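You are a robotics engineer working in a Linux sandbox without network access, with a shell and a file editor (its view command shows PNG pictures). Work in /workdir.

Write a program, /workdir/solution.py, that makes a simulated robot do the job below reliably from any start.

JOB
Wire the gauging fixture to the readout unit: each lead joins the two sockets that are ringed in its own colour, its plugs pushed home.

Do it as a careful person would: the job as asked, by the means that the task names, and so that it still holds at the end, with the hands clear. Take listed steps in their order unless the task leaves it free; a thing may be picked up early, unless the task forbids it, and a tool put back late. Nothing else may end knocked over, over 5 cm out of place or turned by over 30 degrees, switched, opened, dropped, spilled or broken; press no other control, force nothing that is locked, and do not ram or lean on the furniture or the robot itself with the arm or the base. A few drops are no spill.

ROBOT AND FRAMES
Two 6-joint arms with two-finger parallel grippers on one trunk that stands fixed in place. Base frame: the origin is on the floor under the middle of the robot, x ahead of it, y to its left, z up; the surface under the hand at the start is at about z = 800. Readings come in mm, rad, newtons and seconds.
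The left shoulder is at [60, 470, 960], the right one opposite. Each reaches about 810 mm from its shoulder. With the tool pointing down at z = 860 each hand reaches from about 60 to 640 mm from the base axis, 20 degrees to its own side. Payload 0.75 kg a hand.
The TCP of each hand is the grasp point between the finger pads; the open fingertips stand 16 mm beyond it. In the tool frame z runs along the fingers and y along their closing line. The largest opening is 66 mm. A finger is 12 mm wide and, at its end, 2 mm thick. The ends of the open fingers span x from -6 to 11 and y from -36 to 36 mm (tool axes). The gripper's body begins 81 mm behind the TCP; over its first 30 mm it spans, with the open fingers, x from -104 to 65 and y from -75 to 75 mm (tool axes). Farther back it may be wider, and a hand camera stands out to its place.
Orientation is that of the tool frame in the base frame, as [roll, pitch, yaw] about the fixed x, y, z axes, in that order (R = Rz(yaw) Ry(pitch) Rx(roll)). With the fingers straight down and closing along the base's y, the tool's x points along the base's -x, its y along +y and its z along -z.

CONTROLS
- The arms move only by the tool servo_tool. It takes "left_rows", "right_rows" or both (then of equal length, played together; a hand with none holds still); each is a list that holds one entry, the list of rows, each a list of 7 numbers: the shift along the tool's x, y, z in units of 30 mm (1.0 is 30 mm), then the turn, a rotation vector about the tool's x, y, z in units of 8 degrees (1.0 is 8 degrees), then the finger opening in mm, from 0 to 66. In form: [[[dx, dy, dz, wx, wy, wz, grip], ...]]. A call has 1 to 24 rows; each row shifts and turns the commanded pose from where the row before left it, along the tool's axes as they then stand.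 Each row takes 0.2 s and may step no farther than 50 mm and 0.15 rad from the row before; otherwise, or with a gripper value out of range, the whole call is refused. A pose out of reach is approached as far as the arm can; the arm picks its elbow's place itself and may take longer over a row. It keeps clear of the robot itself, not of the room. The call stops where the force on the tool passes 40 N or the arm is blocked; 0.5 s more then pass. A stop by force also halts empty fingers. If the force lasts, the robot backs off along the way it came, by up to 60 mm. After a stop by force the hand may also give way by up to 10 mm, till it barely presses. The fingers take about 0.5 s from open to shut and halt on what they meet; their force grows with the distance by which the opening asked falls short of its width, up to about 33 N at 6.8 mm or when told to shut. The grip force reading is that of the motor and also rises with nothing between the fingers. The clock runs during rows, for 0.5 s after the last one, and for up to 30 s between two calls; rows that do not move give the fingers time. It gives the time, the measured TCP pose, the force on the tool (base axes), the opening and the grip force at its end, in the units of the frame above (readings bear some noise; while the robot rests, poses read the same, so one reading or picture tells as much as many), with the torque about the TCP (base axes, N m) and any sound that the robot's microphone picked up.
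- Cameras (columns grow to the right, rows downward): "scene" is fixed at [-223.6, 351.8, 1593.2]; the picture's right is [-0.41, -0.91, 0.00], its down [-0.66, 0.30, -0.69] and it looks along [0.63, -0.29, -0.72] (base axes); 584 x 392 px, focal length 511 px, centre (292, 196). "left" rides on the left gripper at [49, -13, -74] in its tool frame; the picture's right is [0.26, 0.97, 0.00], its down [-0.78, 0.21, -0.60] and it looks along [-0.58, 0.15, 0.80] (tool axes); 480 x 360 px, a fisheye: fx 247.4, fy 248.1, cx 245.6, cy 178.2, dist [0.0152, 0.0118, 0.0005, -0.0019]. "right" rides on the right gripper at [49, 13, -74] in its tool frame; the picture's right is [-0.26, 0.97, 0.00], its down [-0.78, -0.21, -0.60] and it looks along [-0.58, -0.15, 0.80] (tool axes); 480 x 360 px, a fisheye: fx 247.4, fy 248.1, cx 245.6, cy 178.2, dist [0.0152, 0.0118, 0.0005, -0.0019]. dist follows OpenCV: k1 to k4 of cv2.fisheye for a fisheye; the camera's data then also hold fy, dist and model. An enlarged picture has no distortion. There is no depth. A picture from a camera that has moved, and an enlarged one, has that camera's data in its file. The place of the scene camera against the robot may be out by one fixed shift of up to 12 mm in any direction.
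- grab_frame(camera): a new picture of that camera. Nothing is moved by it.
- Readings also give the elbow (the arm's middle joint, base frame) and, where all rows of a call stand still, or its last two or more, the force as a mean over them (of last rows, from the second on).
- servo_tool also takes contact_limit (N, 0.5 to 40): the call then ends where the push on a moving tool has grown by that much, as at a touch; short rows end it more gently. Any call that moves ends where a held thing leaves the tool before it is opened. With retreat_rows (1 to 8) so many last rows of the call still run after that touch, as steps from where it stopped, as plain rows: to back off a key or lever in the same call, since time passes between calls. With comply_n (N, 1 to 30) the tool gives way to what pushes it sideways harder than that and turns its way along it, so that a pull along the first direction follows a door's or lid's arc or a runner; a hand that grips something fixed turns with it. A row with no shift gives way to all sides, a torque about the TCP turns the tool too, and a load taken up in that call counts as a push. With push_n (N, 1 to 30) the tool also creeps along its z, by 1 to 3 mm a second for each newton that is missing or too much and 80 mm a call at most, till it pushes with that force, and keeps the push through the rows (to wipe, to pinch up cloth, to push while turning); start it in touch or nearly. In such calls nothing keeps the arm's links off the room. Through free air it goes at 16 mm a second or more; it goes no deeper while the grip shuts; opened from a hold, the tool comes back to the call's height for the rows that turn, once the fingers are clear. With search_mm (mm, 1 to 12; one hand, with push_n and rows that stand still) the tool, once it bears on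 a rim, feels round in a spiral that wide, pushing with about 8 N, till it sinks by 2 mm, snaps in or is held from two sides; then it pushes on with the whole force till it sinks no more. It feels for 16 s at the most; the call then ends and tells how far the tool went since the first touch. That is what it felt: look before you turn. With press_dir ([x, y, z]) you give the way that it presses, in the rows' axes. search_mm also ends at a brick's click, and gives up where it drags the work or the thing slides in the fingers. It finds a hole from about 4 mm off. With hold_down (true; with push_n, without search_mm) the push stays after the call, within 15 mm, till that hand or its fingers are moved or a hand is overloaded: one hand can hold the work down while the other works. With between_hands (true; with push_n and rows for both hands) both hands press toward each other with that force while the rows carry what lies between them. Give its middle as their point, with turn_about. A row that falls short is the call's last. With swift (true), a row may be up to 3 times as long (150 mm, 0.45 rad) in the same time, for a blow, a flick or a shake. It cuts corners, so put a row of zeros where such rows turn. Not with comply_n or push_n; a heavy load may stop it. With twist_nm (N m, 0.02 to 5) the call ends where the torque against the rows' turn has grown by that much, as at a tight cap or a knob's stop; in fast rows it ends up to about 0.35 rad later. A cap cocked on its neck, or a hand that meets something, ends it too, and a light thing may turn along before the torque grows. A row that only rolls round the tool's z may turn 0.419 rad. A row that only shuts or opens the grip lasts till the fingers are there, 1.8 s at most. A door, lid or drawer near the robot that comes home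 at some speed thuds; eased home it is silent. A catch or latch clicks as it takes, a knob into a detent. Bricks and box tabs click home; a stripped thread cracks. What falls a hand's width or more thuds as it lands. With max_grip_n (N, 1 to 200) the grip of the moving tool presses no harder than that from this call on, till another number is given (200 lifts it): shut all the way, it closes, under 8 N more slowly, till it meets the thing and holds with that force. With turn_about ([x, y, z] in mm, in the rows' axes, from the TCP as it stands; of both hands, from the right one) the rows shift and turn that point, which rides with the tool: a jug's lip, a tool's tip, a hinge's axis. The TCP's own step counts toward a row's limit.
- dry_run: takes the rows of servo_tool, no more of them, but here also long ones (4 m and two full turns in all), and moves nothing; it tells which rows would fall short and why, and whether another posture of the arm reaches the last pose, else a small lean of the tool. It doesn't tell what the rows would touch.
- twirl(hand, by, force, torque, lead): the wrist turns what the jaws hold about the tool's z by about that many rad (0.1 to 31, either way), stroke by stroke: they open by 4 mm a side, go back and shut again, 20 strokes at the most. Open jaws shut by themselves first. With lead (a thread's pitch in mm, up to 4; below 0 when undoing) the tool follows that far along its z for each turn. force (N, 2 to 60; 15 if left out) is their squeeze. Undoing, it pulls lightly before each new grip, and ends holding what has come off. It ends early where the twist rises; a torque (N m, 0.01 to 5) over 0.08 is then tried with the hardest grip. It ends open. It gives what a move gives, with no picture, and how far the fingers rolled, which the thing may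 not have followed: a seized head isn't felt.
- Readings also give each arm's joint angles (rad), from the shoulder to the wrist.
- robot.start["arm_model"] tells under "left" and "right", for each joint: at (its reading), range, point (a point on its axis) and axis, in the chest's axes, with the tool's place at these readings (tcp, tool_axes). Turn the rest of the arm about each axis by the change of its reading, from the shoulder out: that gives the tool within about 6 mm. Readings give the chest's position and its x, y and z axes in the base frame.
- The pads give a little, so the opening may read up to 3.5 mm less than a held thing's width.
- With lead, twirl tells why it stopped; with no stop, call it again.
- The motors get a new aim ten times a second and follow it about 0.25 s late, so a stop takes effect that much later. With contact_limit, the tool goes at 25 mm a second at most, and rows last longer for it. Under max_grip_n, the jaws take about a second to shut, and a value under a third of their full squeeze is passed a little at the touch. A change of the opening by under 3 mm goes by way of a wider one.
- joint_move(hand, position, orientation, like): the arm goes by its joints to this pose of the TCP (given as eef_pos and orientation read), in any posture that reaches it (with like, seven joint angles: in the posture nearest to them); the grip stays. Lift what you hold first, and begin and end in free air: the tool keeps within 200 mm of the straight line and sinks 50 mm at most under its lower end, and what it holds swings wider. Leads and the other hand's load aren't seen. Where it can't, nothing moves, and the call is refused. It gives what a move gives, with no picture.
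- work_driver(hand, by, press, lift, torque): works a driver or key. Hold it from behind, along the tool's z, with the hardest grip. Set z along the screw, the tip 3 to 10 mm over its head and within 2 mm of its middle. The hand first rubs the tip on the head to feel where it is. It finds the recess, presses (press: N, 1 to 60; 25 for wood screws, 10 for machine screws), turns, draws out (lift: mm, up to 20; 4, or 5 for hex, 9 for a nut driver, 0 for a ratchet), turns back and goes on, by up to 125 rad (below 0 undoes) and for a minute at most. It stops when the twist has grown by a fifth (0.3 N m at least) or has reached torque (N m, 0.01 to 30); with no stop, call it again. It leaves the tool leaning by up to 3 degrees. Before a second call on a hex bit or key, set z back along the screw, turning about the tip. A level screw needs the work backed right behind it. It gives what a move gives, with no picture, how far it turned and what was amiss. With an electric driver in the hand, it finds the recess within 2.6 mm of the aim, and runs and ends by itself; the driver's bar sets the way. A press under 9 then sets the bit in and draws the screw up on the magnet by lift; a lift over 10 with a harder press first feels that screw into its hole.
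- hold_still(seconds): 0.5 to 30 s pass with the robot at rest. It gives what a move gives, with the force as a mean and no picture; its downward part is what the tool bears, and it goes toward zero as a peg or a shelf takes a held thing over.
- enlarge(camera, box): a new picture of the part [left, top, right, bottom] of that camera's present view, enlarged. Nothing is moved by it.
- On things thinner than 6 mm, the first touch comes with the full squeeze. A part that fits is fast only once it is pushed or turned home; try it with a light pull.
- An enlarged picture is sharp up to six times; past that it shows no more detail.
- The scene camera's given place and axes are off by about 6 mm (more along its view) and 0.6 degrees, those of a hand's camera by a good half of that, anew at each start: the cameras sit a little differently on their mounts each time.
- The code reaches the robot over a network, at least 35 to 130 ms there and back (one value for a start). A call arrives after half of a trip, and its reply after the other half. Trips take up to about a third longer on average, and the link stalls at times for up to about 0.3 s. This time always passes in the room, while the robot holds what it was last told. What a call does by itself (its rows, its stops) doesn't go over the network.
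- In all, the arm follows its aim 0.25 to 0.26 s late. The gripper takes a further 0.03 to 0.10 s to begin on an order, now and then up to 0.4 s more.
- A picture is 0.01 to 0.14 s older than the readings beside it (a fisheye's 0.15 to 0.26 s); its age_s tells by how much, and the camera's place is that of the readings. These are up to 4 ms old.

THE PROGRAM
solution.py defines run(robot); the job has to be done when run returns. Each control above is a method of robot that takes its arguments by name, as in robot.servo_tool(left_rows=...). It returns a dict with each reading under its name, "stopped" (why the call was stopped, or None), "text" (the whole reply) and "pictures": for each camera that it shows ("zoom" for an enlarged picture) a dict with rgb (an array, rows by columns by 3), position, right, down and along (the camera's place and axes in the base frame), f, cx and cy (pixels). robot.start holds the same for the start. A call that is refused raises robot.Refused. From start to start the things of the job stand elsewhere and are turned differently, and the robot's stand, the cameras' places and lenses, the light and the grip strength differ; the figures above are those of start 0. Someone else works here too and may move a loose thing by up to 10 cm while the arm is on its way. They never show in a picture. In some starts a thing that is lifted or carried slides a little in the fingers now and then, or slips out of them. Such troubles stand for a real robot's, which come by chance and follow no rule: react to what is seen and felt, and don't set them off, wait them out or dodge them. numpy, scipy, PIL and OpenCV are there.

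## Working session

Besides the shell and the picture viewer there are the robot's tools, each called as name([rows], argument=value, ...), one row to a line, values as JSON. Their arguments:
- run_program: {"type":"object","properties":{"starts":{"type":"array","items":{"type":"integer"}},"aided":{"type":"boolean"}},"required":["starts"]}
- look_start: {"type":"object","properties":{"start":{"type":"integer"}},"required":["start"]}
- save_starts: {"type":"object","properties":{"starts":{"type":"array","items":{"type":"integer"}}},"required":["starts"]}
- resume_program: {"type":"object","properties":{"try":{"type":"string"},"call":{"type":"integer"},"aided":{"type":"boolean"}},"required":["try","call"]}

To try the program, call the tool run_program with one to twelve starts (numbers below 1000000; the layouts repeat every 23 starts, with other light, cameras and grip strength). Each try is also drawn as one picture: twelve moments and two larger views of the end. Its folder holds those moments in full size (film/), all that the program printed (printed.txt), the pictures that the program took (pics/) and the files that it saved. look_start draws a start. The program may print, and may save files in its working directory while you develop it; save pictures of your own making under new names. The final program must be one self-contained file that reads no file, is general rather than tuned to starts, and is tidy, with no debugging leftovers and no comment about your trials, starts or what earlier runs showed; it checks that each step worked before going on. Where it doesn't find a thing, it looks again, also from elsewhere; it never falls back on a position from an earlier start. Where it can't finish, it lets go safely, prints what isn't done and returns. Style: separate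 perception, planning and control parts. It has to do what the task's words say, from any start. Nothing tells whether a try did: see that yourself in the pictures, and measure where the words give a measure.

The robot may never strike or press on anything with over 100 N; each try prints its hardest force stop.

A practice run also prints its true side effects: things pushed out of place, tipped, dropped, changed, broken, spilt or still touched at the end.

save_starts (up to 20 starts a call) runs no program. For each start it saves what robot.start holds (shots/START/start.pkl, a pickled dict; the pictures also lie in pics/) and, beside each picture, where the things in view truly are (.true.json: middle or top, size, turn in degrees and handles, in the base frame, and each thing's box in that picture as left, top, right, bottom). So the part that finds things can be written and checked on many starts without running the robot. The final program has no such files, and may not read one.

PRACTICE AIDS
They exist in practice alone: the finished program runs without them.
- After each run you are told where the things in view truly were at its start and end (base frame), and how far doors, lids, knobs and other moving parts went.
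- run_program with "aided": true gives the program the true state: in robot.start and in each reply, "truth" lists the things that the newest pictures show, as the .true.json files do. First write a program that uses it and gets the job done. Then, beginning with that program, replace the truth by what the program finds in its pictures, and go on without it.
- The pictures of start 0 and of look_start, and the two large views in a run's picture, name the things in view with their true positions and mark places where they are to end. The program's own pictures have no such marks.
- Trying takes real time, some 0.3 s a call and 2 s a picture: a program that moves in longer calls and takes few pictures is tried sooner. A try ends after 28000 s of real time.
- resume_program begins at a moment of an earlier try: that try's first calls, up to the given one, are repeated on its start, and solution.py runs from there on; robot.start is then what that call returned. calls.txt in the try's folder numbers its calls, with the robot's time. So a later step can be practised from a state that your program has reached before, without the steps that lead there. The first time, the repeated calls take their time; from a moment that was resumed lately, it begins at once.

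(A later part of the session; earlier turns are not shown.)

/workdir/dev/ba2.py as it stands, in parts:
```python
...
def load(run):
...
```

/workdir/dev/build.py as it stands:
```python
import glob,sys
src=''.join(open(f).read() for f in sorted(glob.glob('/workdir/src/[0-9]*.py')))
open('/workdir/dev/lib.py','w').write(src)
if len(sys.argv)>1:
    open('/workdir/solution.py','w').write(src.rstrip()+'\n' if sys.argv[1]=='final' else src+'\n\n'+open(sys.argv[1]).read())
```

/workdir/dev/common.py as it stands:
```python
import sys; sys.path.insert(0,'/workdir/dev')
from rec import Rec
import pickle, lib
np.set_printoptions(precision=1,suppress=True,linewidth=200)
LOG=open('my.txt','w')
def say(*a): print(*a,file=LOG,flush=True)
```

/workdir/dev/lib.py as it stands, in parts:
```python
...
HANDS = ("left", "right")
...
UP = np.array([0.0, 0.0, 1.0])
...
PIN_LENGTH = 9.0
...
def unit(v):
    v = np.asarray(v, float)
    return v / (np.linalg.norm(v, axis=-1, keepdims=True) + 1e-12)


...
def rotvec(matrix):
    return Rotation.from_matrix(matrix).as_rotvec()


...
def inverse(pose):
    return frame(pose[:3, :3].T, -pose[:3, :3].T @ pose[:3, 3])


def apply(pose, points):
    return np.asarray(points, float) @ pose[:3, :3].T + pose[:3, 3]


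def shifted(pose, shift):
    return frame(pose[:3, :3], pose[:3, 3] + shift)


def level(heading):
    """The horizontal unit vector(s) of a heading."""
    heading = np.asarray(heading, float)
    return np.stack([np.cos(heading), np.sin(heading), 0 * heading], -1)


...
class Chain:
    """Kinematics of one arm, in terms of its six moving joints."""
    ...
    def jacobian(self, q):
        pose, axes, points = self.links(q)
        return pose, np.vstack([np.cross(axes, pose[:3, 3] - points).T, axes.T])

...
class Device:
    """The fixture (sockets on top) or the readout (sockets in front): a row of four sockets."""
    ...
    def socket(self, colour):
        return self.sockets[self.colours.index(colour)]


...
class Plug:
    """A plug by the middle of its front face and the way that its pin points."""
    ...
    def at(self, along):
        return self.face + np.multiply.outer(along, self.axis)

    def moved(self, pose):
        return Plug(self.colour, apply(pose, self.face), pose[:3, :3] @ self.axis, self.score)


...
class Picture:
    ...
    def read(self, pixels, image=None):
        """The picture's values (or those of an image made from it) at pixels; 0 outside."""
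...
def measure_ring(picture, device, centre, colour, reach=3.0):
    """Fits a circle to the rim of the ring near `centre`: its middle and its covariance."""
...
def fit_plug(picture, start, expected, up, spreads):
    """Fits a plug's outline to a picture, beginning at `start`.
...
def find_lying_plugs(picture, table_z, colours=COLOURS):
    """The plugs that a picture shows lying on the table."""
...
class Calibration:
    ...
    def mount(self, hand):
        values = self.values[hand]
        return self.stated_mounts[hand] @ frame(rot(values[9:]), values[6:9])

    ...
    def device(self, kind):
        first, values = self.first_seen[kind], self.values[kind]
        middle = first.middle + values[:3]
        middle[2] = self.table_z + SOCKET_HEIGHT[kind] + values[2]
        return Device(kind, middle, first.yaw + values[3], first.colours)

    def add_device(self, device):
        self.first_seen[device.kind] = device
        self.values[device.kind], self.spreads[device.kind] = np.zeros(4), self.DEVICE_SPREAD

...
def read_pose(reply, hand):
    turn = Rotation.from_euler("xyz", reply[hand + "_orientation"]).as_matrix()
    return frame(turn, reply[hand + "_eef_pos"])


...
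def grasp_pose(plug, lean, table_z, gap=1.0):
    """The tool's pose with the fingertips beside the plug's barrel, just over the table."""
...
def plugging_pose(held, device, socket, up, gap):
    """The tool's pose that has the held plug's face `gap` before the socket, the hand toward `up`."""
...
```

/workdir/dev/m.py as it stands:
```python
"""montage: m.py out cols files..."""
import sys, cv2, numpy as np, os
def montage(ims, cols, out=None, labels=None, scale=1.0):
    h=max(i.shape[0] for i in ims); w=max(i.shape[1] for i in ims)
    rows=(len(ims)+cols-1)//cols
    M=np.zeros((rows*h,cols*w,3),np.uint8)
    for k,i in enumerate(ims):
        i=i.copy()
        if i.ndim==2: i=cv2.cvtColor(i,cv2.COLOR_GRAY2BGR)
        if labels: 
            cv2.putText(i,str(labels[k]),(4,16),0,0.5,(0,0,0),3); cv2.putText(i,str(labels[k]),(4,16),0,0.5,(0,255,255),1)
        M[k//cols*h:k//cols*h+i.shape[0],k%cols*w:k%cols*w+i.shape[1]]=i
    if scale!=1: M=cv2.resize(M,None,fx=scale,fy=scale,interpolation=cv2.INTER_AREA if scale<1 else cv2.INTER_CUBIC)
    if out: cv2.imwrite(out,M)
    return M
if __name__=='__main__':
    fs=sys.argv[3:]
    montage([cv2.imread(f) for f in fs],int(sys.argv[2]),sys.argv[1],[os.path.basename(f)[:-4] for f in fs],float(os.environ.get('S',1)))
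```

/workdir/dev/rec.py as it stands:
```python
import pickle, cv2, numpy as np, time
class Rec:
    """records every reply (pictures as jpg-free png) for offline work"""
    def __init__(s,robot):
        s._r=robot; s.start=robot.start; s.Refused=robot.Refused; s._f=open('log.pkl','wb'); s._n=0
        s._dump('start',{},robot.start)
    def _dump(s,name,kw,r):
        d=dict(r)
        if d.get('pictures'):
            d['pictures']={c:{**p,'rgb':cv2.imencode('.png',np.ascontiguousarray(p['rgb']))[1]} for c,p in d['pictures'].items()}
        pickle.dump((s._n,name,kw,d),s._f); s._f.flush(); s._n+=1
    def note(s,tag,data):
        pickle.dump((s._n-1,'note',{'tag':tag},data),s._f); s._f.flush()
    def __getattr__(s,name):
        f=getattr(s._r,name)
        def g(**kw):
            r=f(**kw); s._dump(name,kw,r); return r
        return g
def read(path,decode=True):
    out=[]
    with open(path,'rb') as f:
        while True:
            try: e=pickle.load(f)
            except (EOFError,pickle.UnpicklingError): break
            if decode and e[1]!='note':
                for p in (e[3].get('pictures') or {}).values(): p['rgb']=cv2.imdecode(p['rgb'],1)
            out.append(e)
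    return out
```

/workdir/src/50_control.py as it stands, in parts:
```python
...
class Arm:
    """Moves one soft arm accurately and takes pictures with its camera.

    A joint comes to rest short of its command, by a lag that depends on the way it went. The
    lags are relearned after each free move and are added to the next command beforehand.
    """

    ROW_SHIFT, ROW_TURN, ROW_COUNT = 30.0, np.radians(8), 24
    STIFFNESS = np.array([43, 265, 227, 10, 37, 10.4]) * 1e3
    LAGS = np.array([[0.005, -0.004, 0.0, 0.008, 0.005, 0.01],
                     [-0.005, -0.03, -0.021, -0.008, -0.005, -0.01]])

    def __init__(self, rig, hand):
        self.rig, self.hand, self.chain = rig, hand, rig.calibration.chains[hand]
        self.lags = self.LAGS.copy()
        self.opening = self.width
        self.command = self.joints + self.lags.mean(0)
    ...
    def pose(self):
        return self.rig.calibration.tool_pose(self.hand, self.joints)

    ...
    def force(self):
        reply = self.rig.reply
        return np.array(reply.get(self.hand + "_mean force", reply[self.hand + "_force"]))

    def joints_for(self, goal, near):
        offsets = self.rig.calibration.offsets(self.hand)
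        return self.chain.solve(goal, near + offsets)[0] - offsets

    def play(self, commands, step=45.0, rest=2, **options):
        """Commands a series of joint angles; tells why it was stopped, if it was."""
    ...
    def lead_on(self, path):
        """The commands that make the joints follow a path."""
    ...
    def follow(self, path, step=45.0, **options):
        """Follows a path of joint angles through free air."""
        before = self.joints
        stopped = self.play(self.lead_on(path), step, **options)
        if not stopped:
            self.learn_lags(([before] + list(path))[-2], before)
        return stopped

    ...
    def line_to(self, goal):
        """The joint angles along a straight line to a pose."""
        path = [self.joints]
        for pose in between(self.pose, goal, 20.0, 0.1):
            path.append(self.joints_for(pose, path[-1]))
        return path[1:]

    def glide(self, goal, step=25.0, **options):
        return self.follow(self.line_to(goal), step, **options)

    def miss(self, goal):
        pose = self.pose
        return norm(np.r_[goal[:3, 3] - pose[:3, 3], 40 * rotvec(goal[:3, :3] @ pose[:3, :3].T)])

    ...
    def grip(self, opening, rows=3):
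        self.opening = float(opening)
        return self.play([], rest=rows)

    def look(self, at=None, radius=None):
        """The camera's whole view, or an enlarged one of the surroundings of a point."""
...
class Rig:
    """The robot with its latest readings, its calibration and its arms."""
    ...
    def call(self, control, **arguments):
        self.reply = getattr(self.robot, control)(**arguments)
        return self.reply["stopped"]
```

View /workdir/view/a.png

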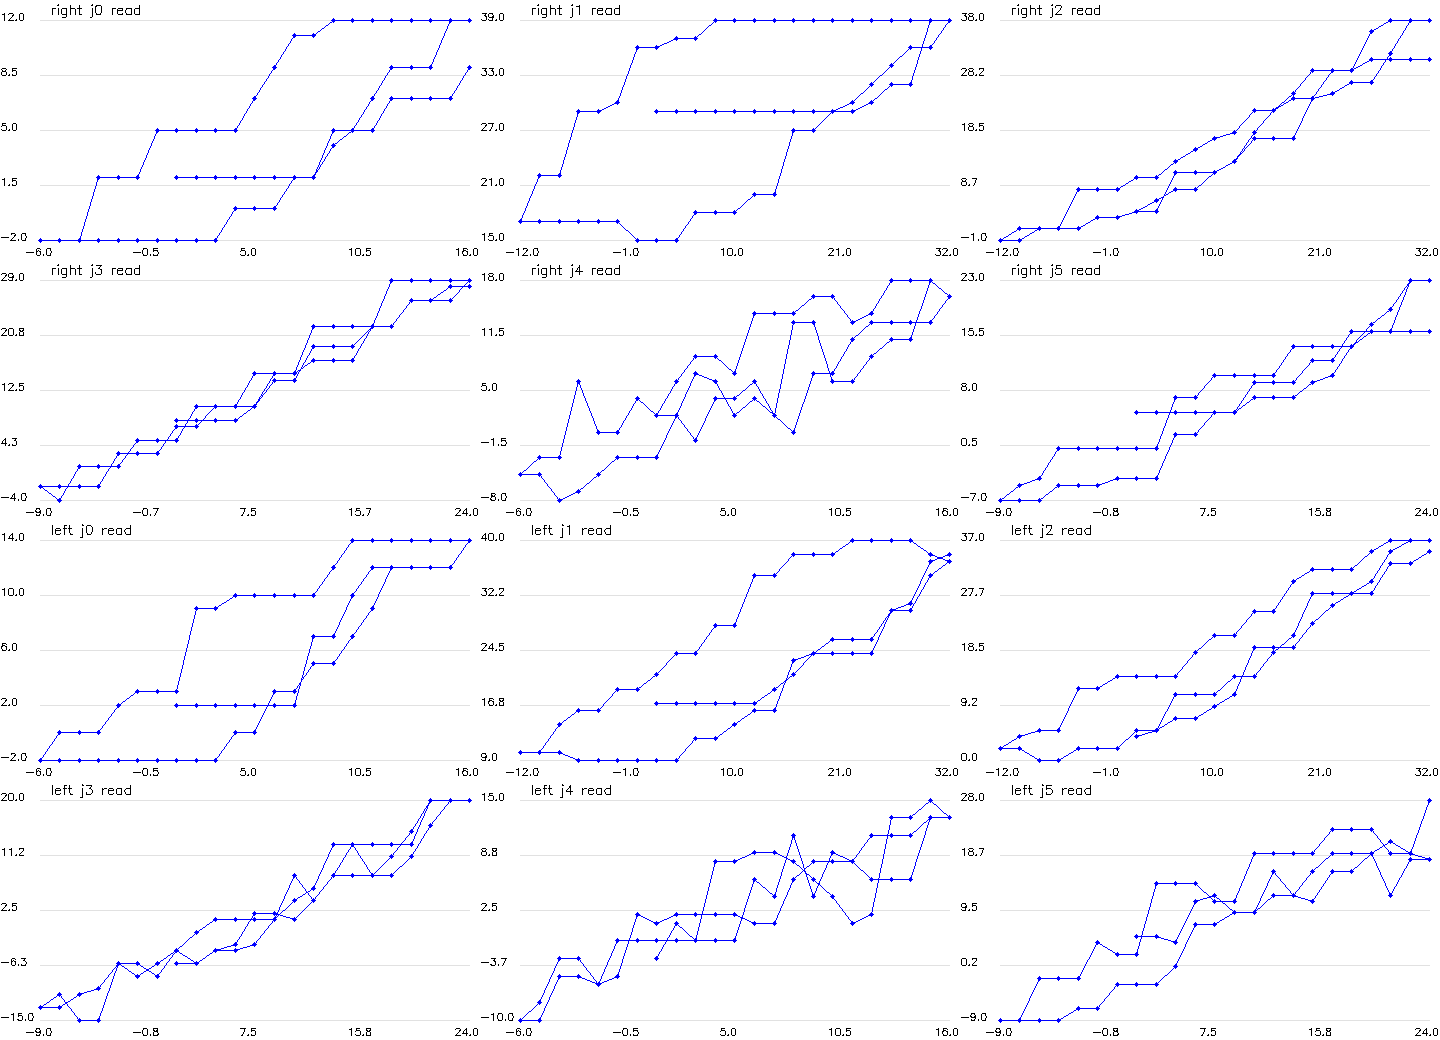

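```bash
cd /workdir; python - <<'E'
import sys; sys.path.insert(0,'/workdir/dev')
from lib import *; from rec import read
import pickle
np.set_printoptions(precision=2,suppress=True,linewidth=200)
L=read('runs/008_start0/log.pkl',False)
ch={h:Chain(L[0][3],h) for h in HANDS}
lines=[l for l in open('runs/008_start0/my.txt') if l.startswith(('in ','push'))]
import re
for l in lines:
    if 'stopped' in l: continue
    t=float(l.split()[-1]); lag=np.array(re.search(r'lag \[(.*?)\]',l).group(1).split(),float)
    d=[d for n,name,kw,d in L if d.get('t')==t and 'left_force' in d][0]; h='right' if t<50 else 'left'
    q=np.array(d[h+'_joint angles'])[Chain.JOINTS]; J=ch[h].jacobian(q)[1]; J[:3]/=1e3
    tau=-J.T@np.r_[d[h+'_force'],d[h+'_ft_torque']]
    print(l[:8],lag,tau)
L=read('runs/009_start0/log.pkl',False); out=pickle.load(open('runs/009_start0/fr.pkl','rb'))
for o,e in zip(out,L[1:]): pass
E=[e for e in L[1:]]
E=[e for e in E]; 
for h in HANDS:
    O=[o for o in out if o[0]==h]; EE=E[:len(O)] if h=='right' else E[-len(O):]
    X=[];Y=[]
    for o,e in zip(O[2:],EE[2:]):
        d=e[3]; q=np.array(d[h+'_joint angles'])[Chain.JOINTS]; J=ch[h].jacobian(q)[1]; J[:3]/=1e3
        X.append(o[2]-o[3]); Y.append(-J.T@np.r_[d[h+'_force'],d[h+'_ft_torque']])
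    X=np.array(X);Y=np.array(Y)
    for j in range(6):
        p=np.polyfit(X[:,j],Y[:,j],1); print(h,j,p,'corr',np.corrcoef(X[:,j],Y[:,j])[0,1].round(2),'lag mean,std',(X[:,j].mean()*1e3).round(1),(X[:,j].std()*1e3).round(1),'tau range',np.percentile(Y[:,j],[3,97]))
E
```

```text
in 0.25  [-3.1 -9.6 -6.9 -3.9  0.8 -0.8] [-0.14  1.67  0.14 -0.01 -0.58 -0.13]
in 0.50  [ -8.   -6.  -14.8  -3.    1.4  -0.8] [-0.15  1.37 -1.09 -0.25 -1.17 -0.13]
in 0.75  [-12.4  -7.6 -12.4  -2.6  -9.1  -5.9] [ 0.32  0.53 -2.34 -0.49 -1.71 -0.11]
in 1.00  [-16.7  -5.8 -16.9  -2.5 -10.9  -9.1] [-0.21  0.91 -2.91 -0.63 -2.17 -0.09]
push 3 p [-45.3  -9.3 -18.3 -28.5  -9.1  -0.7] [-3.3   0.71 -2.49 -1.55 -1.44 -0.22]
push 6 p [-72.6 -15.7 -18.3 -43.2  -7.1  -0.4] [-5.63 -0.27 -3.48 -2.4  -1.18 -0.18]
push 9 p [-103.8  -17.7  -20.7  -74.7   -7.3   -0.7] [-9.93 -0.55 -3.96 -3.83 -0.5  -0.35]
in 0.25  [ -6.2 -16.8  -3.    3.7   7.8  -0.8] [-0.43  0.66  0.54 -0.31 -0.4  -0.08]
in 0.50  [ -6.4 -14.9  -2.5   6.5   7.3  -4.2] [-0.17  1.66  0.15 -0.06 -0.8  -0.07]
in 0.75  [ -4.1 -15.4   0.9  11.1  -0.3  -7.3] [-0.4   2.25 -0.8   0.37 -1.37 -0.09]
in 1.00  [ -3.3 -10.8  -0.6   5.6  -4.7  -5. ] [ 0.46  2.97  0.25 -0.09 -1.43 -0.18]
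push 3 p [ -7.5  -6.9  -0.5 -23.8  -5.1   6.1] [-0.83  3.4   1.61 -0.79 -1.84 -0.11]
push 6 p [ -9.2  -5.    8.7 -33.6 -10.1   6.4] [-1.18  3.92  2.86 -1.34 -1.92 -0.03]
push 9 p [-10.2  -0.5  21.9 -34.2 -20.7   2.1] [-1.46  6.06  4.51 -2.08 -2.75  0.04]
push 12  [-12.    7.8  25.4 -50.4 -24.3   2.9] [-1.49  7.49  6.   -2.72 -3.16  0.03]
push 16  [-13.4  18.   32.4 -70.8 -31.8  -0.3] [-1.8   9.79  8.26 -3.75 -3.79 -0.03]
push 20  [-15.   23.5  40.7 -68.2 -24.7   2.3] [-1.29 10.65  9.23 -4.06 -3.6  -0.06]
push 25  [-15.5  30.2  49.1 -88.5 -29.6  -2.9] [-1.9  12.48 10.95 -4.93 -4.04 -0.08]
left 0 [52.93  0.16] corr 0.38 lag mean,std -0.7 3.8 tau range [-1.16  1.06]
left 1 [102.86   1.11] corr 0.91 lag mean,std -12.5 7.8 tau range [-1.55  1.07]
left 2 [141.27   1.07] corr 0.81 lag mean,std -7.5 5.3 tau range [-1.73  1.29]
left 3 [18.29 -0.07] corr 0.21 lag mean,std 5.3 3.6 tau range [-0.46  0.51]
left 4 [-4.07  0.14] corr -0.02 lag mean,std 2.7 2.8 tau range [-1.    0.99]
left 5 [2.12 0.01] corr 0.18 lag mean,std -1.2 4.6 tau range [-0.1  0.1]
right 0 [14.95 -0.14] corr 0.1 lag mean,std 1.3 3.7 tau range [-1.16  0.94]
right 1 [45.15  0.61] corr 0.55 lag mean,std -18.6 9.9 tau range [-1.67  1.05]
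right 2 [34.04  0.42] corr 0.17 lag mean,std -8.7 6.5 tau range [-2.33  2.23]
right 3 [23.89  0.1 ] corr 0.19 lag mean,std -5.1 2.5 tau range [-0.62  0.52]
right 4 [29.4   0.22] corr 0.12 lag mean,std 0.4 3.8 tau range [-1.63  1.89]
right 5 [3.81 0.  ] corr 0.24 lag mean,std 1.4 3.9 tau range [-0.1  0.1]
```

```bash
cd /workdir; sed -i 's/STIFFNESS = np.array(\[43, 265, 227, 10, 37, 10.4\])/STIFFNESS = np.array([105, 215, 200, 48, 80, 10])/' src/50_control.py
cat >> dev/common.py <<'E'
def tplugs(reply):
    out=[]
    for t in reply.get('truth') or []:
        if t['name'].endswith('plug'):
            ax=level(np.radians(t['yaw']+90)); out.append(Plug(t['name'].split()[0],np.array(t['centre'])+14*ax,ax))
    return out
E
cat dev/common.py > dev/e3.py; cat >> dev/e3.py <<'E'
def run(robot):
    robot=Rec(robot); rig=Rig(robot)
    old=pickle.load(open('/workdir/runs/005_start0/cal.pkl','rb')); cal=rig.calibration
    for k in('fixture','readout'): d=old.first_seen[k]; cal.add_device(Device(d.kind,d.middle,d.yaw,d.colours))
    cal.values=old.values
    TP=tplugs(robot.start); lean=np.radians(30)
    def anchor(A):
        q=A.command; T=A.chain.pose(q)
        rig.call('joint_move',hand=A.hand,position=T[:3,3].tolist(),orientation=Rotation.from_matrix(T[:3,:3]).as_euler('xyz').tolist(),like=np.insert(q,2,0).tolist())
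    def travel(A,goal,seed=None):
        q=A.joints_for(goal,A.joints if seed is None else seed)
        s=A.follow([q]); say('travel',A.hand,np.round(q,2).tolist(),s,'miss',round(A.miss(goal),2))
    def rep(A,tag,goal=None):
        say(tag,'' if goal is None else A.pose[:3,3]-goal[:3,3],'F',A.force,'lag',(A.command-A.joints)*1e3,rig.reply['stopped'] or '',rig.reply.get('heard',''))
    for A in rig.arms.values(): anchor(A)
    for hand,kind,sg in(('right','readout',-1),('left','fixture',1)):
        A=rig.arms[hand]; B=rig.arms['left' if hand=='right' else 'right']
        B.follow([np.array([-0.33,-0.25,1.77,0,1.63,-0.3])*[sg*-1,1,1,1,1,sg*-1]*[-1,1,1,1,1,-1] if hand=='left' else np.array([-0.33,-0.25,1.77,0,1.63,-0.3])])
        p=[p for p in TP if p.colour=='red' and p.axis[1]*sg>0][0]
        A.opening=24.
        g=grasp_pose(p,lean,cal.table_z)
        travel(A,shifted(g,120*UP),np.array([1.1 if sg<0 else .75,0.3,1.6,-0.3,1.6,-0.6]))
        A.glide(shifted(g,35*UP))
        P=A.look(p.at(-14),40)
        p=find_lying_plugs(P,cal.table_z,['red'])[0]
        g=grasp_pose(p,lean,cal.table_z)
        A.glide(shifted(g,8*UP)); rep(A,'low',shifted(g,8*UP))
        A.glide(g); rep(A,'at',g)
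        held=p.moved(inverse(A.pose)); say('expected',held)
        A.grip(0,5)
        A.glide(shifted(A.pose,50*UP-10*p.axis))
        def refit(held):
            P=A.look(apply(A.pose,held.at(-10)),32); P.pose=cal.mount(hand)
            held=Plug(held.colour,held.face*[1,0,1]+[0,.7,0],unit(held.axis*[1,0,1]))
            held=fit_plug(P,held,held,np.array([0,0,-1.]),[3,.5,1.5,.03,.1]); say('   held',held.face,round(np.degrees(np.arctan2(held.axis[2],held.axis[0])),1),round(held.score,2)); return held
        held=refit(held)
        dev=cal.device(kind); sock=dev.socket('red')
        up=UP if kind=='readout' else level(np.radians(115)); side=np.cross(dev.inward,up)
        off=np.zeros(3)
        pp=lambda gap: plugging_pose(held,dev,sock+off,up,gap)
        def where():
            tip=apply(A.pose,held.at(PIN_LENGTH))-sock
            return np.array([tip@side,tip@up,PIN_LENGTH-tip@dev.inward])
        if kind=='fixture':
            A.glide(shifted(A.pose,90*UP))
            travel(A,pp(60),np.array([0.3,0.3,1.6,1.8,1.2,-2.3]))
        else:
            A.glide(shifted(pp(45),30*UP))
        A.glide(pp(30)); P=A.look(sock,35)
        r=measure_ring(P,dev,sock,'red'); say('ring',None if r is None else (r[0]-sock,r[1]))
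        if r is not None: sock=r[0]
        for o in ([0,0],[2,0],[-2,0],[0,2],[0,-2],[3,0],[-3,0],[0,3],[0,-3],[4,0],[-4,0],[0,4],[0,-4]):
            off=o[0]*side+o[1]*up
            A.glide(pp(25)); held=refit(held)
            W=[]
            for gap in (17,13,11): A.glide(pp(gap)); W.append(where())
            say(o,*W)
            path=A.line_to(pp(0)); cmd=A.lead_on(path)[-1]
            ff=A.chain.jacobian(path[-1])[1][:3].T@dev.inward/A.STIFFNESS
            A.play([cmd],step=4); W=[where(),A.force]; snap=None
            for F in (5,10,15):
                s=A.play([cmd+ff*F],step=4); W+=['|',F,where(),rig.reply.get('heard',''),s or '']
                if 'heard' in rig.reply or s: snap=True; break
                if where()[2]>8 and F>=10: break
            say('    ',*W,A.force)
            off=np.zeros(3)
            if where()[2]<7:
                path=A.line_to(shifted(A.pose,-12*dev.inward)); cmd=A.lead_on(path)[-1]; W=[]
                for F in (0,4,8,12,16,20):
                    A.play([cmd-ff*F],step=6); W+=['|',F,where()[2].round(1),(A.force@dev.inward).round(1),rig.reply.get('heard','')]
                    if where()[2]>9: break
                say('     pull',*W)
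            else: A.glide(shifted(A.pose,-12*dev.inward))
        A.glide(shifted(pp(40),30*UP)); A.grip(30); A.glide(shifted(A.pose,100*UP))
E
python dev/build.py dev/e3.py
```

```text
(no output)
```

run_program(starts=[0], aided=true)

```text
start 0: the program ran to its end; ended at 379 s after 278 calls; force stops 0; side effects: none; picture: runs/010_start0/film.png
truly, at the start (base frame, mm): green lead middle [251.0, 151.0, 802.0]; green plug middle [247.0, 400.0, 806.0], turned 0.0 degrees; green plug middle [248.0, -97.0, 806.0], turned -180.0 degrees; red lead middle [295.0, 120.0, 803.0]; red plug middle [292.0, 364.0, 806.0], turned 0.0 degrees; red plug middle [292.0, -124.0, 806.0], turned 180.0 degrees; blue lead middle [325.0, 120.0, 803.0]; blue plug middle [321.0, 369.0, 806.0], turned 0.0 degrees; blue plug middle [321.0, -129.0, 806.0], turned 180.0 degrees; yellow lead middle [364.0, 147.0, 803.0]; yellow plug middle [357.0, 390.0, 806.0], turned 1.0 degrees; yellow plug middle [364.0, -97.0, 806.0], turned -179.0 degrees; dial arm middle [588.0, 316.0, 925.0], turned to -0.0 degrees (shut 0.0, open 100.0); drill bush middle [334.0, -240.0, 815.0], turned -90.0 degrees; drill bush middle [370.0, -240.0, 815.0], turned -90.0 degrees; drill bush middle [406.0, -240.0, 815.0], turned -90.0 degrees
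truly, at the end (base frame, mm): green lead middle [251.0, 151.0, 802.0]; green plug middle [247.0, 400.0, 806.0], turned 0.0 degrees; green plug middle [248.0, -97.0, 806.0], turned -180.0 degrees; red lead middle [413.0, 141.0, 838.0]; red plug middle [484.0, 341.0, 809.0], turned -140.0 degrees; red plug middle [336.0, -67.0, 807.0], turned -160.0 degrees; blue lead middle [325.0, 120.0, 802.0]; blue plug middle [321.0, 369.0, 806.0], turned 0.0 degrees; blue plug middle [321.0, -129.0, 807.0], turned 179.0 degrees; yellow lead middle [364.0, 147.0, 802.0]; yellow plug middle [357.0, 390.0, 806.0], turned 1.0 degrees; yellow plug middle [364.0, -97.0, 807.0], turned -179.0 degrees; dial arm middle [588.0, 316.0, 925.0], turned to -0.0 degrees (shut 0.0, open 100.0); shaft blank middle [274.0, -480.0, 819.0], turned 90.0 degrees; bush plate middle [338.0, -480.0, 806.0], turned -88.0 degrees; vee block middle [332.0, -685.0, 815.0], turned -12.0 degrees
truly, parts that move: dial arm turns from 0 (shut) to 100 (open) degrees: -0 at the start, -0 to -0 on the way, -0 at the end; right bench drawer slides from 0 (shut) to 340 (open) mm: 0 at the start, 0 to 0 on the way, 0 at the end
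```

```bash
cd /workdir; cat runs/010_start0/my.txt | cut -c1-200
```

```text
travel right [1.1, 0.61, 1.18, -0.2, 1.84, -0.47] None miss 3.34
low [-0.6 -0.1 -1.4] F [-0.2  1.   2.1] lag [-5.2 -7.4 -7.6 -4.2  8.  -0.4]  
at [-0.1  0.1  0.4] F [-4.3 -7.5  1.8] lag [ -6.3  -8.  -19.3   1.6   5.1  -6.7]  
expected Plug(colour='red', face=array([17.8, -0.1, 21.4]), axis=array([0.9, 0. , 0.5]), score=1.0)
   held [17.2  0.8 21.7] 33.1 0.9
ring (array([-0. , -0.6,  0.3]), np.float64(0.18580162864683475))
   held [17.2  1.1 21.5] 33.7 0.88
[0, 0] [ 1.2  1.7 15.7] [ 1.3 -0.2 14.8] [-2.5  0.5 10.7]
     [-3.8 -1.7  9.9] [-9.6 -9.1  3.3] | 5 [-4.  -1.9  9.8]   | 10 [-4.1 -1.9  9.6]   [-14.5  -2.8   3. ]
   held [16.7  0.6 23. ] 32.9 0.82
[2, 0] [ 4.2  0.5 14.9] [ 2.4 -0.6 14. ] [ 0.7  0.5 10.7]
     [ 0.2 -1.5  7.6] [-7.1 -8.4  1.6] | 5 [ 0.3 -1.6  6.2]   | 10 [-0.2 -1.5  5.2]   | 15 [ 0.2 -1.5  0.5] snap  [-13.5  -4.8  -3.3]
     pull | 0 1.6 11.9  | 4 4.4 11.8  | 8 31.8 3.0 pop
   held [17.   1.  21.9] 34.4 0.85
[-2, 0] [-1.4  1.3 16.7] [-1.7 -1.9 14.4] [-1.3  0.1 11.2]
     [-1.5 -1.3  9.2] [-11.2 -12.9   5.1] | 5 [-1.7 -1.4  9. ]   | 10 [-1.7 -1.5  8.7]   [-17.4 -10.4   4.5]
   held [16.6  0.7 22.9] 34.0 0.85
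[0, 2] [ 1.7  1.4 16.6] [ 0.4  3.3 13.2] [ 0.2  0.6 13. ]
     [-4.3 -1.   9.8] [ -8.7 -10.3   2.5] | 5 [-4.6 -1.2  9.7]   | 10 [-4.9 -1.3  9.5]   [-17.6 -10.6   2.7]
   held [16.6  0.7 23.2] 33.5 0.82
[0, -2] [-0.4 -1.4 15.8] [-0.2 -1.4 13. ] [-1.1 -2.  11.2]
     [-0.1 -2.7  6.9] [-11.1 -14.9   6.8] | 5 [-0.2 -2.5  4.9]   | 10 [ 0.1 -2.2  2. ] snap  [-13.9 -10.2   2. ]
     pull | 0 4.2 11.5  | 4 24.8 3.6 pop
   held [16.7  0.4 23.6] 31.9 0.82
[3, 0] [ 4.2 -0.8 15.7] [ 4.9 -0.4 14. ] [ 4.9 -0.3 10.6]
     [ 0.1 -1.7  8.4] [-6.  -7.2  0. ] | 5 [ 0.2 -1.8  7.3]   | 10 [ 0.  -1.9  5.1]   | 15 [ 0.1 -1.6  0.6] snap  [-12.1  -3.1  -4.5]
     pull | 0 2.7 12.4  | 4 22.8 5.9 pop
   held [17.   0.8 22.1] 34.0 0.85
[-3, 0] [-2.   4.4 14.6] [-2.5 -2.9 14.4] [-3.1 -4.7 14.9]
     [-11.   -2.4  10.3] [-7.2 -9.   1.5] | 5 [-11.5  -2.4   9.8]   | 10 [-11.8  -2.4   9.6]   [-13.3  -4.8   1.6]
   held [16.4  0.5 23.6] 34.4 0.85
[0, 3] [-4.5  2.1 19.6] [-1.1  3.5 13.1] [-1.6  2.2 10.4]
     [-3.8  1.6  9.7] [-7.8 -8.6  1.8] | 5 [-4.   1.5  9.4]   | 10 [-4.2  1.5  9.3]   [-16.7  -9.4   2.3]
   held [16.3  0.2 24.4] 32.6 0.82
[0, -3] [-1.2 -1.  15. ] [-1.5 -2.4 14.3] [-0.3 -4.  12.8]
     [-0.7 -3.9  6.6] [-10.1 -13.7   5.8] | 5 [-0.8 -3.9  4.5]   | 10 [-0.7 -3.8  0.3] snap  [-12.4  -7.1   1.9]
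     pull | 0 2.4 12.2  | 4 23.2 4.1 pop
   held [17.2  0.9 21.9] 32.6 0.85
[4, 0] [ 5.2 -1.4 15.3] [ 3.2  0.1 13.8] [ 2.8  1.4 11.8]
     [ 0.5 -0.8  8.1] [-7.  -8.4  1.4] | 5 [ 0.3 -1.   6.3]   | 10 [ 0.5 -0.8  5.4]   | 15 [ 0.4 -0.6  1.2] snap  [-13.2  -4.5  -3.2]
     pull | 0 4.6 12.5  | 4 23.9 4.1 pop
   held [17.1  1.  21.7] 33.9 0.88
[-4, 0] [-5.2  3.4 15.3] [-4.2  0.3 12.5] [-3.6  0.5 10.5]
     [-7.2 -2.7 10.2] [-8.  -8.8  2.1] | 5 [-7.6 -2.9  9.9]   | 10 [-8.  -2.8  9.6]   [-15.6  -6.3   2.2]
   held [16.6  0.7 23. ] 34.1 0.82
[0, 4] [ 0.6  4.1 15.9] [-0.7  3.8 14.2] [ 1.9  3.6 10.2]
     [-2.8  1.2  9.9] [-7.2 -8.6  1.2] | 5 [-3.8  0.7  9.6]   | 10 [-3.8  0.7  9.4]   [-16.1  -9.1   1.7]
   held [16.6  0.3 23.7] 32.1 0.79
[0, -4] [ 0.8 -4.7 17.4] [-3.5 -4.7 14. ] [-1.3 -4.3 12.1]
     [-0.1 -3.2  6.8] [ -9.2 -10.7   4. ] | 5 [-0.3 -3.3  5.1]   | 10 [-0.5 -3.   1.2] snap  [-13.4  -9.1   1.8]
     pull | 0 1.6 12.6  | 4 20.4 5.6 pop
travel left [0.75, 0.0, 2.09, -0.38, 1.48, -0.7] None miss 6.18
low [ 1.2 -1.9 -0.9] F [-3.5  2.3  1.6] lag [ -6.   -8.3 -15.6   1.    4.7   0.9]  
at [-0.6  0.2  1.3] F [-0.1 -1.1  2.8] lag [-5.1 -0.1 -7.4 -1.8  6.5  2.1]  
expected Plug(colour='red', face=array([17.3,  0.6, 21.9]), axis=array([0.9, 0. , 0.5]), score=1.0)
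   held [16.5  0.8 20.6] 31.0 0.63
travel left [-0.02, 0.06, 2.24, 1.37, 0.97, -2.13] None miss 2.47
ring (array([-0.3,  1.3,  0. ]), np.float64(0.204042383431454))
   held [16.7  1.2 19.9] 31.3 0.56
[0, 0] [ 1.   0.5 16.7] [-0.2 -0.  12.8] [-0.9 -0.7 11.2]
     [ 0.8 -0.3  4.5] [-5.5  1.8 11.1] | 5 [ 0.4 -0.1  1.9]   | 10 [0.6 0.2 0.3] snap  [-0.5  1.  15.9]
     pull | 0 12.4 7.3 pop
   held [16.2  1.4 20.9] 33.1 0.54
[2, 0] [ 1.6 -0.5 17. ] [ 2.4  1.2 12.3] [ 2.   1.5 10.1]
     [ 1.1 -1.4  5.3] [-4.4  2.8  8.8] | 5 [ 1.4 -1.6  4. ]   | 10 [ 0.9 -1.1  0.5] snap  [-2.2  0.7 14.7]
     pull | 0 12.0 8.2 pop
   held [15.6  0.2 22.2] 31.4 0.74
[-2, 0] [-1.2 -1.5 18. ] [-2.4 -0.2 13. ] [-2.   0.4 10.8]
     [-0.8 -0.7  4.6] [-4.5  3.1  9.8] | 5 [-0.9 -1.   1.5]   | 10 [-0.9 -0.6 -0. ] snap  [ 5.2 -0.3 11.4]
     pull | 0 12.1 7.2 pop
   held [16.2  1.5 21.1] 31.7 0.51
[0, 2] [-0.3  2.3 17.8] [-0.3  1.7 13.4] [ 0.3  1.4 10.8]
     [0.8 0.4 4.7] [-3.9  2.1  9.7] | 5 [0.7 0.4 1.2] snap  [-0.1  0.4 10. ]
     pull | 0 13.4 5.1 pop
   held [15.9  0.9 21.5] 32.2 0.54
[0, -2] [ 0.4 -2.4 17.9] [-1.7 -1.4  9.7] [ 1.5 -2.3 10.9]
     [ 5.2 -4.4  8.8] [-4.2  2.4 12.6] | 5 [ 5.4 -4.7  8.7]   | 10 [ 5.4 -4.8  8.7]   [-1.   0.8 21.3]
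   held [15.   0.5 23.2] 32.1 0.74
[3, 0] [ 5.3 -0.7 19. ] [ 2.4  0.3 12.4] [ 4.6 -0.4 12.1]
     [ 7.3 -2.5  8.8] [-1.9  2.3 12.7] | 5 [ 7.3 -2.8  8.7]   | 10 [ 7.4 -2.8  8.6]   [ 1.3  1.5 20.8]
   held [15.1  0.1 23.6] 29.4 0.74
[-3, 0] [-4.5  1.1 15.6] [-2.7  0.9 12.1] [-1.7  0.2 11.1]
     [-1.1 -0.9  4.7] [-2.7  1.4  8.1] | 5 [-0.9 -0.9  3.7]   | 10 [-1.2 -0.4 -0. ] snap  [ 4.8 -2.2 10.4]
     pull | 0 11.7 9.7 pop
   held [15.8  1.2 21.7] 30.5 0.56
[0, 3] [-1.1  2.6 14.8] [ 0.3  3.1 14.3] [ 2.8  2.5 13.9]
     [3.2 1.8 8.4] [-3.7  2.   9.5] | 5 [3.3 1.7 8.3]   | 10 [3.1 1.6 8.2]   [-3.2  0.6 19.1]
   held [16.   1.4 20.9] 31.7 0.54
[0, -3] [ 0.7 -3.7 20.2] [ 1.3 -3.1 13.4] [ 0.8 -3.3 10.6]
     [ 1.8 -5.   8.9] [-7.5  2.  13.7] | 5 [ 2.  -5.4  8.9]   | 10 [ 2.1 -5.5  8.8]   [-2.6  0.6 21.8]
   held [15.6  0.9 21. ] 32.2 0.59
[4, 0] [ 4.1  0.5 17.5] [ 3.9  0.7 13.4] [ 5.3 -0.4 12.1]
     [ 7.  -1.9  9.1] [-2.7  1.8 11.8] | 5 [ 7.1 -2.5  9. ]   | 10 [ 7.  -2.5  9. ]   [-0.1  0.  19.3]
   held [15.9  0.8 20.3] 31.0 0.59
[-4, 0] [-4.6 -1.7 19. ] [-6.  -1.2 12.3] [-4.5 -1.9 10.4]
     [-2.3 -4.3  9. ] [-2.1  1.3 11.5] | 5 [-2.2 -4.3  8.9]   | 10 [-2.1 -4.5  9. ]   [-6.2  0.7 24.5]
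   held [16.   1.5 20.1] 30.1 0.66
[0, 4] [ 0.1  3.  18.7] [-0.1  3.2 13.1] [-0.5  3.7 11.8]
     [0.5 3.1 4.6] [-3.7  1.4  9.8] | 5 [0.5 2.9 2.5]   | 10 [0.1 2.8 0.2] snap  [ 1.9 -3.  11. ]
     pull | 0 2.6 16.0  | 4 16.2 6.3 pop
   held [15.3  1.3 21.1] 34.6 0.63
[0, -4] [-0.4 -4.9 17.6] [-0.7 -3.1 12.8] [ 0.7 -4.2 12.4]
     [ 3.1 -7.2  9. ] [-3.   2.9 13. ] | 5 [ 3.4 -7.8  8.8]   | 10 [ 3.4 -7.9  8.9]   [-2.4  1.2 20.6]
```

```bash
cd /workdir; python - <<'E'
import sys; sys.path.insert(0,'/workdir/dev')
from lib import *; from rec import read
import pickle
np.set_printoptions(precision=1,suppress=True,linewidth=220)
L=read('runs/009_start0/log.pkl',False); out=pickle.load(open('runs/009_start0/fr.pkl','rb'))
ch={h:Chain(L[0][3],h) for h in HANDS}
h='right'; O=[o for o in out if o[0]==h]; EE=L[1:len(O)+1]
q0=O[1][2];T0=ch[h].pose(q0)
prev=None
for k,(o,e) in enumerate(zip(O,EE)):
    d=e[3]; q=np.array(d[h+'_joint angles'])[Chain.JOINTS]
    Tc=ch[h].pose(o[2]); Tm=read_pose(d,h)
    if 17<k<42 or o[1]=='hold' or (k+1<len(O) and O[k+1][1]=='hold'):
        print(k,o[1],round(d['t'],1),'cmd',(o[2]-q0)*1e3,'q',(q-q0)*1e3,'dp',Tm[:3,3]-Tc[:3,3],'dr',rotvec(Tm[:3,:3]@Tc[:3,:3].T)*1e3,d[h+'_force'])
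E
```

```text
18 ramp 23.4 cmd [15.  30.  30.  22.5 15.  22.5] q [12. 39. 38. 29. 16. 23.] dp [-0.8 -2.  -6.7] dr [-11.1  14.2  -3.6] [-1.3, -1.5, 0.7]
19 ramp 24.4 cmd [14. 28. 28. 21. 14. 21.] q [12. 39. 38. 29. 18. 23.] dp [-1.8 -2.3 -8.4] dr [-14.8  18.4  -5.1] [-2.6, -4.9, -0.8]
20 ramp 25.4 cmd [13.  26.  26.  19.5 13.  19.5] q [12. 39. 38. 29. 18. 19.] dp [-2.6 -2.2 -9.9] dr [-19.3  21.6  -4.1] [-2.5, -5.2, -1.0]
21 ramp 26.4 cmd [12. 24. 24. 18. 12. 18.] q [12. 39. 36. 29. 18. 17.] dp [ -3.3  -2.2 -11.5] dr [-22.   24.8  -5.1] [-1.9, -2.7, -1.4]
22 ramp 27.4 cmd [11.  22.  22.  16.5 11.  16.5] q [12. 39. 29. 29. 14. 14.] dp [ -3.1  -0.4 -11.4] dr [-17.5  24.2  -0.6] [-1.7, -0.2, -0.1]
23 ramp 28.4 cmd [10. 20. 20. 15. 10. 15.] q [12. 39. 29. 22. 13. 14.] dp [ -2.8  -0.5 -12.4] dr [-22.8  21.4  -0.1] [1.8, 4.0, 0.3]
24 ramp 29.3 cmd [ 9.  18.  18.  13.5  9.  13.5] q [12. 39. 29. 22. 16. 14.] dp [ -3.9  -1.  -13.8] dr [-29.1  26.5  -3. ] [-1.5, -3.7, -2.6]
25 ramp 30.3 cmd [ 8. 16. 16. 12.  8. 12.] q [12. 39. 25. 22. 16. 14.] dp [ -4.1  -0.4 -14.1] dr [-26.3  28.   -3.3] [-3.1, -4.5, -3.0]
26 ramp 31.3 cmd [ 7.  14.  14.  10.5  7.  10.5] q [11. 39. 22. 22. 14. 10.] dp [ -3.8  -0.1 -14.8] dr [-27.2  29.3  -3.4] [-2.6, -1.4, -2.0]
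27 ramp 32.3 cmd [ 6. 12. 12.  9.  6.  9.] q [11. 39. 22. 15. 14. 10.] dp [ -3.5  -0.6 -15.8] dr [-32.3  27.5  -3.9] [-1.8, -2.8, -3.1]
28 ramp 33.3 cmd [ 5.  10.  10.   7.5  5.   7.5] q [ 9. 39. 18. 15. 14. 10.] dp [ -3.8  -0.3 -16.2] dr [-33.1  28.8  -5.1] [-3.6, -2.8, -3.1]
29 ramp 34.3 cmd [4. 8. 8. 6. 4. 6.] q [ 7. 39. 17. 15.  7. 10.] dp [ -2.9   0.4 -17.6] dr [-29.4  28.3  -4.9] [2.1, 4.6, -1.1]
30 ramp 35.3 cmd [3.  6.  6.  4.5 3.  4.5] q [ 5. 39. 15. 10.  9.  7.] dp [ -2.9  -0.2 -18. ] dr [-34.7  28.5  -3.4] [-0.3, -1.4, -2.6]
31 ramp 36.3 cmd [2. 4. 4. 3. 2. 3.] q [ 5. 37. 13. 10.  9.  7.] dp [ -3.2  -0.3 -19. ] dr [-35.4  29.9  -5.5] [-0.6, -1.1, -3.0]
32 ramp 37.3 cmd [1.  2.  2.  1.5 1.  1.5] q [ 5. 37. 10. 10.  6.  0.] dp [ -3.1   1.4 -19.4] dr [-35.4  31.2   1.9] [1.9, 3.5, -2.0]
33 ramp 38.3 cmd [-0.  0.  0.  0.  0.  0.] q [ 5. 36. 10.  5.  2.  0.] dp [ -2.9   1.6 -19.6] dr [-36.   27.6   3.7] [1.8, 3.2, -1.9]
34 ramp 39.3 cmd [-1.  -2.  -2.  -1.5 -1.  -1.5] q [ 5. 36.  8.  5.  4.  0.] dp [ -3.7   1.4 -20.9] dr [-38.6  30.9   0.7] [-0.3, 0.2, -3.6]
35 ramp 40.3 cmd [-2. -4. -4. -3. -2. -3.] q [ 2. 30.  8.  5.  0.  0.] dp [ -3.2   0.8 -20.5] dr [-34.9  31.5  -2. ] [0.9, 2.3, -2.9]
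36 ramp 41.3 cmd [-3.  -6.  -6.  -4.5 -3.  -4.5] q [ 2. 29.  8.  1.  0.  0.] dp [ -3.1   0.6 -20.6] dr [-37.3  29.9  -2.1] [3.1, 3.6, -1.9]
37 ramp 42.3 cmd [-4. -8. -8. -6. -4. -6.] q [ 2. 29.  1.  1.  6.  0.] dp [ -3.8   1.1 -20. ] dr [-38.   31.3  -4.1] [-1.0, -0.4, -4.0]
38 ramp 43.5 cmd [ -5.  -10.  -10.   -7.5  -5.   -7.5] q [-2. 22.  1.  1. -3. -4.] dp [ -2.7   0.8 -18.9] dr [-29.9  30.   -2.2] [1.9, 3.5, -1.5]
39 ramp 44.4 cmd [ -6. -12. -12.  -9.  -6.  -9.] q [-2. 22.  1. -4. -3. -5.] dp [ -2.8   0.8 -19.7] dr [-35.9  29.3  -0.3] [3.7, 4.4, -1.0]
40 ramp 45.4 cmd [ -5.  -10.  -10.   -7.5  -5.   -7.5] q [-2. 17. -1. -2. -5. -7.] dp [ -1.8   0.8 -16.1] dr [-28.9  25.    0.2] [0.5, 1.9, -3.5]
41 ramp 46.4 cmd [-4. -8. -8. -6. -4. -6.] q [-2. 17. -1. -2. -5. -7.] dp [ -1.    0.7 -14.2] dr [-26.3  19.6   1.2] [3.6, 4.5, -1.0]
62 rand 67.2 cmd [ 1.1 -2.4 11.5  1.4 -4.8  4.9] q [ 9. 39. 31. 28. 16. 16.] dp [ -9.8  -1.3 -27.6] dr [-48.2  59.7 -17.8] [1.7, 0.7, 3.1]
63 hold 68.5 cmd [ 1.1 -2.4 11.5  1.4 -4.8  4.9] q [ 5. 27. 31.  7. -7. 10.] dp [ -3.5  -0.4 -19.8] dr [-35.   26.8  -1.8] [-0.6, 0.6, -3.7]
71 rand 79.4 cmd [ 16.2  23.7   6.4 -16.3  -0.    8.9] q [ 7. 22. 20.  3. 13. 23.] dp [-3.  -6.6 -5.7] dr [ -3.3  22.8 -29.5] [-2.0, -4.6, -0.8]
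72 hold 80.6 cmd [ 16.2  23.7   6.4 -16.3  -0.    8.9] q [ 9. 30. 20. -6.  2.  5.] dp [-1.  -4.3 -8.4] dr [-15.8  21.2  -7.4] [-5.1, -7.4, -2.0]
80 rand 91.5 cmd [  1.4 -10.5 -24.1 -18.9   4.5  13.4] q [-7. 39. 17. -6. -5. 17.] dp [ -1.5  -5.2 -36.7] dr [-61.   56.8  -8.9] [-3.1, -5.2, -2.3]
81 hold 92.8 cmd [  1.4 -10.5 -24.1 -18.9   4.5  13.4] q [ -3.  18.  -6. -11.   4.  16.] dp [ -0.5  -3.1 -19.5] dr [-34.4  31.3  -8.2] [0.9, 1.1, -2.8]
89 rand 103.7 cmd [  2.9  -6.5 -34.2  -1.5  -7.2  14.6] q [-19.  34.  11.  12.   4.   5.] dp [  0.3 -14.9 -33.2] dr [-76.7  62.9 -22.6] [-1.5, -1.9, 0.0]
90 hold 104.9 cmd [  2.9  -6.5 -34.2  -1.5  -7.2  14.6] q [  0.  22. -18.   5.  -5.   9.] dp [ -1.2  -1.9 -19.6] dr [-39.2  32.7   0.2] [-0.5, -0.7, -3.6]
98 rand 115.9 cmd [  9.8  -0.9  -5.1  22.2 -11.5  -7.9] q [  0.  36.  10.  -2. -14.  -9.] dp [  6.3  -5.9 -18.8] dr [-56.7   5.8  -4.5] [-2.6, -2.7, 0.2]
99 hold 117.1 cmd [  9.8  -0.9  -5.1  22.2 -11.5  -7.9] q [  4.  36.   6.  24. -10. -14.] dp [  1.1  -3.2 -20.5] dr [-41.9  29.5  -3.3] [1.1, 0.7, -3.7]
```

```bash
cd /workdir; python - <<'E'
s=open('dev/e3.py').read()
a=s.index("        for o in ([0,0]"); b=s.index("        A.glide(shifted(pp(40),30*UP)); A.grip(30)")
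s=s[:a]+'''        for o in ([0,0],[2,0],[-2,0],[0,2],[0,-2],[3.5,0],[-3.5,0],[0,3.5],[0,-3.5]):
            off=o[0]*side+o[1]*up
            A.glide(pp(25)); anchor(A); held=refit(held)
            W=[]
            for gap in (17,13,11): A.glide(pp(gap)); W.append(where())
            say(o,*W); t=rig.reply['t']
            s=rig.call('servo_tool',**{hand+'_rows':[[[0,0,0,0,0,0,0]]*3]},push_n=12,search_mm=5,press_dir=held.axis.tolist())
            say('    ',where(),A.force,round(rig.reply['t']-t,1),rig.reply['text'].split('chest axes')[1].split('\\n',1)[-1].replace('\\n',' | '))
            off=np.zeros(3)
            A.command=A.joints+A.lags.mean(0)+A.chain.jacobian(A.joints)[1][:3].T@(-A.force)/A.STIFFNESS
            if where()[2]<7:
                path=A.line_to(shifted(A.pose,-12*dev.inward)); cmd=A.lead_on(path)[-1]; W=[]
                ff=A.chain.jacobian(path[-1])[1][:3].T@dev.inward/A.STIFFNESS
                for F in (0,4,8,12,16,20):
                    A.play([cmd-ff*F],step=6); W+=['|',F,where()[2].round(1),(A.force@dev.inward).round(1),rig.reply.get('heard','')]
                    if where()[2]>9: break
                say('     pull',*W)
            else: A.glide(shifted(A.pose,-12*dev.inward))
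'''+s[b:]
open('dev/e4.py','w').write(s)
E
python dev/build.py dev/e4.py
```

```text
(no output)
```

run_program(starts=[0], aided=true)

```text
start 0: the program crashed; ended at 10 s after 6 calls; force stops 0; side effects: none; picture: runs/011_start0/film.png
truly, at the start (base frame, mm): green lead middle [251.0, 151.0, 802.0]; green plug middle [247.0, 400.0, 806.0], turned 0.0 degrees; green plug middle [248.0, -97.0, 806.0], turned -180.0 degrees; red lead middle [295.0, 120.0, 803.0]; red plug middle [292.0, 364.0, 806.0], turned 0.0 degrees; red plug middle [292.0, -124.0, 806.0], turned 180.0 degrees; blue lead middle [325.0, 120.0, 803.0]; blue plug middle [321.0, 369.0, 806.0], turned 0.0 degrees; blue plug middle [321.0, -129.0, 806.0], turned 180.0 degrees; yellow lead middle [364.0, 147.0, 803.0]; yellow plug middle [357.0, 390.0, 806.0], turned 1.0 degrees; yellow plug middle [364.0, -97.0, 806.0], turned -179.0 degrees; dial arm middle [588.0, 316.0, 925.0], turned to -0.0 degrees (shut 0.0, open 100.0); drill bush middle [334.0, -240.0, 815.0], turned -90.0 degrees; drill bush middle [370.0, -240.0, 815.0], turned -90.0 degrees; drill bush middle [406.0, -240.0, 815.0], turned -90.0 degrees
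truly, at the end (base frame, mm): green lead middle [251.0, 151.0, 802.0]; green plug middle [247.0, 400.0, 806.0], turned 0.0 degrees; green plug middle [248.0, -97.0, 806.0], turned -180.0 degrees; red lead middle [295.0, 120.0, 803.0]; red plug middle [292.0, 364.0, 806.0], turned 0.0 degrees; red plug middle [292.0, -124.0, 806.0], turned 180.0 degrees; blue lead middle [325.0, 120.0, 803.0]; blue plug middle [321.0, 369.0, 806.0], turned 0.0 degrees; blue plug middle [321.0, -129.0, 806.0], turned 180.0 degrees; yellow lead middle [364.0, 147.0, 803.0]; yellow plug middle [357.0, 390.0, 806.0], turned 1.0 degrees; yellow plug middle [364.0, -97.0, 806.0], turned -179.0 degrees; drill bush middle [334.0, -240.0, 815.0], turned -90.0 degrees; drill bush middle [370.0, -240.0, 815.0], turned -90.0 degrees; drill bush middle [334.0, -276.0, 815.0], turned -90.0 degrees; thumb nut middle [273.0, -280.0, 807.0], turned -90.0 degrees
truly, parts that move: dial arm turns from 0 (shut) to 100 (open) degrees: -0 at the start, -0 to -0 on the way, -0 at the end
Traceback (most recent call last):
  File "solution.py", line 943, in run
    p=find_lying_plugs(P,cal.table_z,['red'])[0]
      ~~~~~~~~~~~~~~~~~~~~~~~~~~~~~~~~~~~~~~~^^^
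IndexError: list index out of range
```

```bash
cd /workdir; cat runs/011_start0/my.txt | cut -c1-330
```

```text
travel right [1.1, 0.61, 1.18, -0.2, 1.84, -0.47] None miss 2.64
```

```bash
cd /workdir; python dev/m.py view/a.png 2 runs/011_start0/pics/*zoom.png $(ls runs/010_start0/pics/*zoom.png | head -1); wc -l src/*.py
```

```text
  185 src/10_geometry.py
  113 src/20_picture.py
  139 src/22_sockets.py
  179 src/24_plugs.py
   97 src/30_calibration.py
   50 src/40_planning.py
  141 src/50_control.py
  904 total
```

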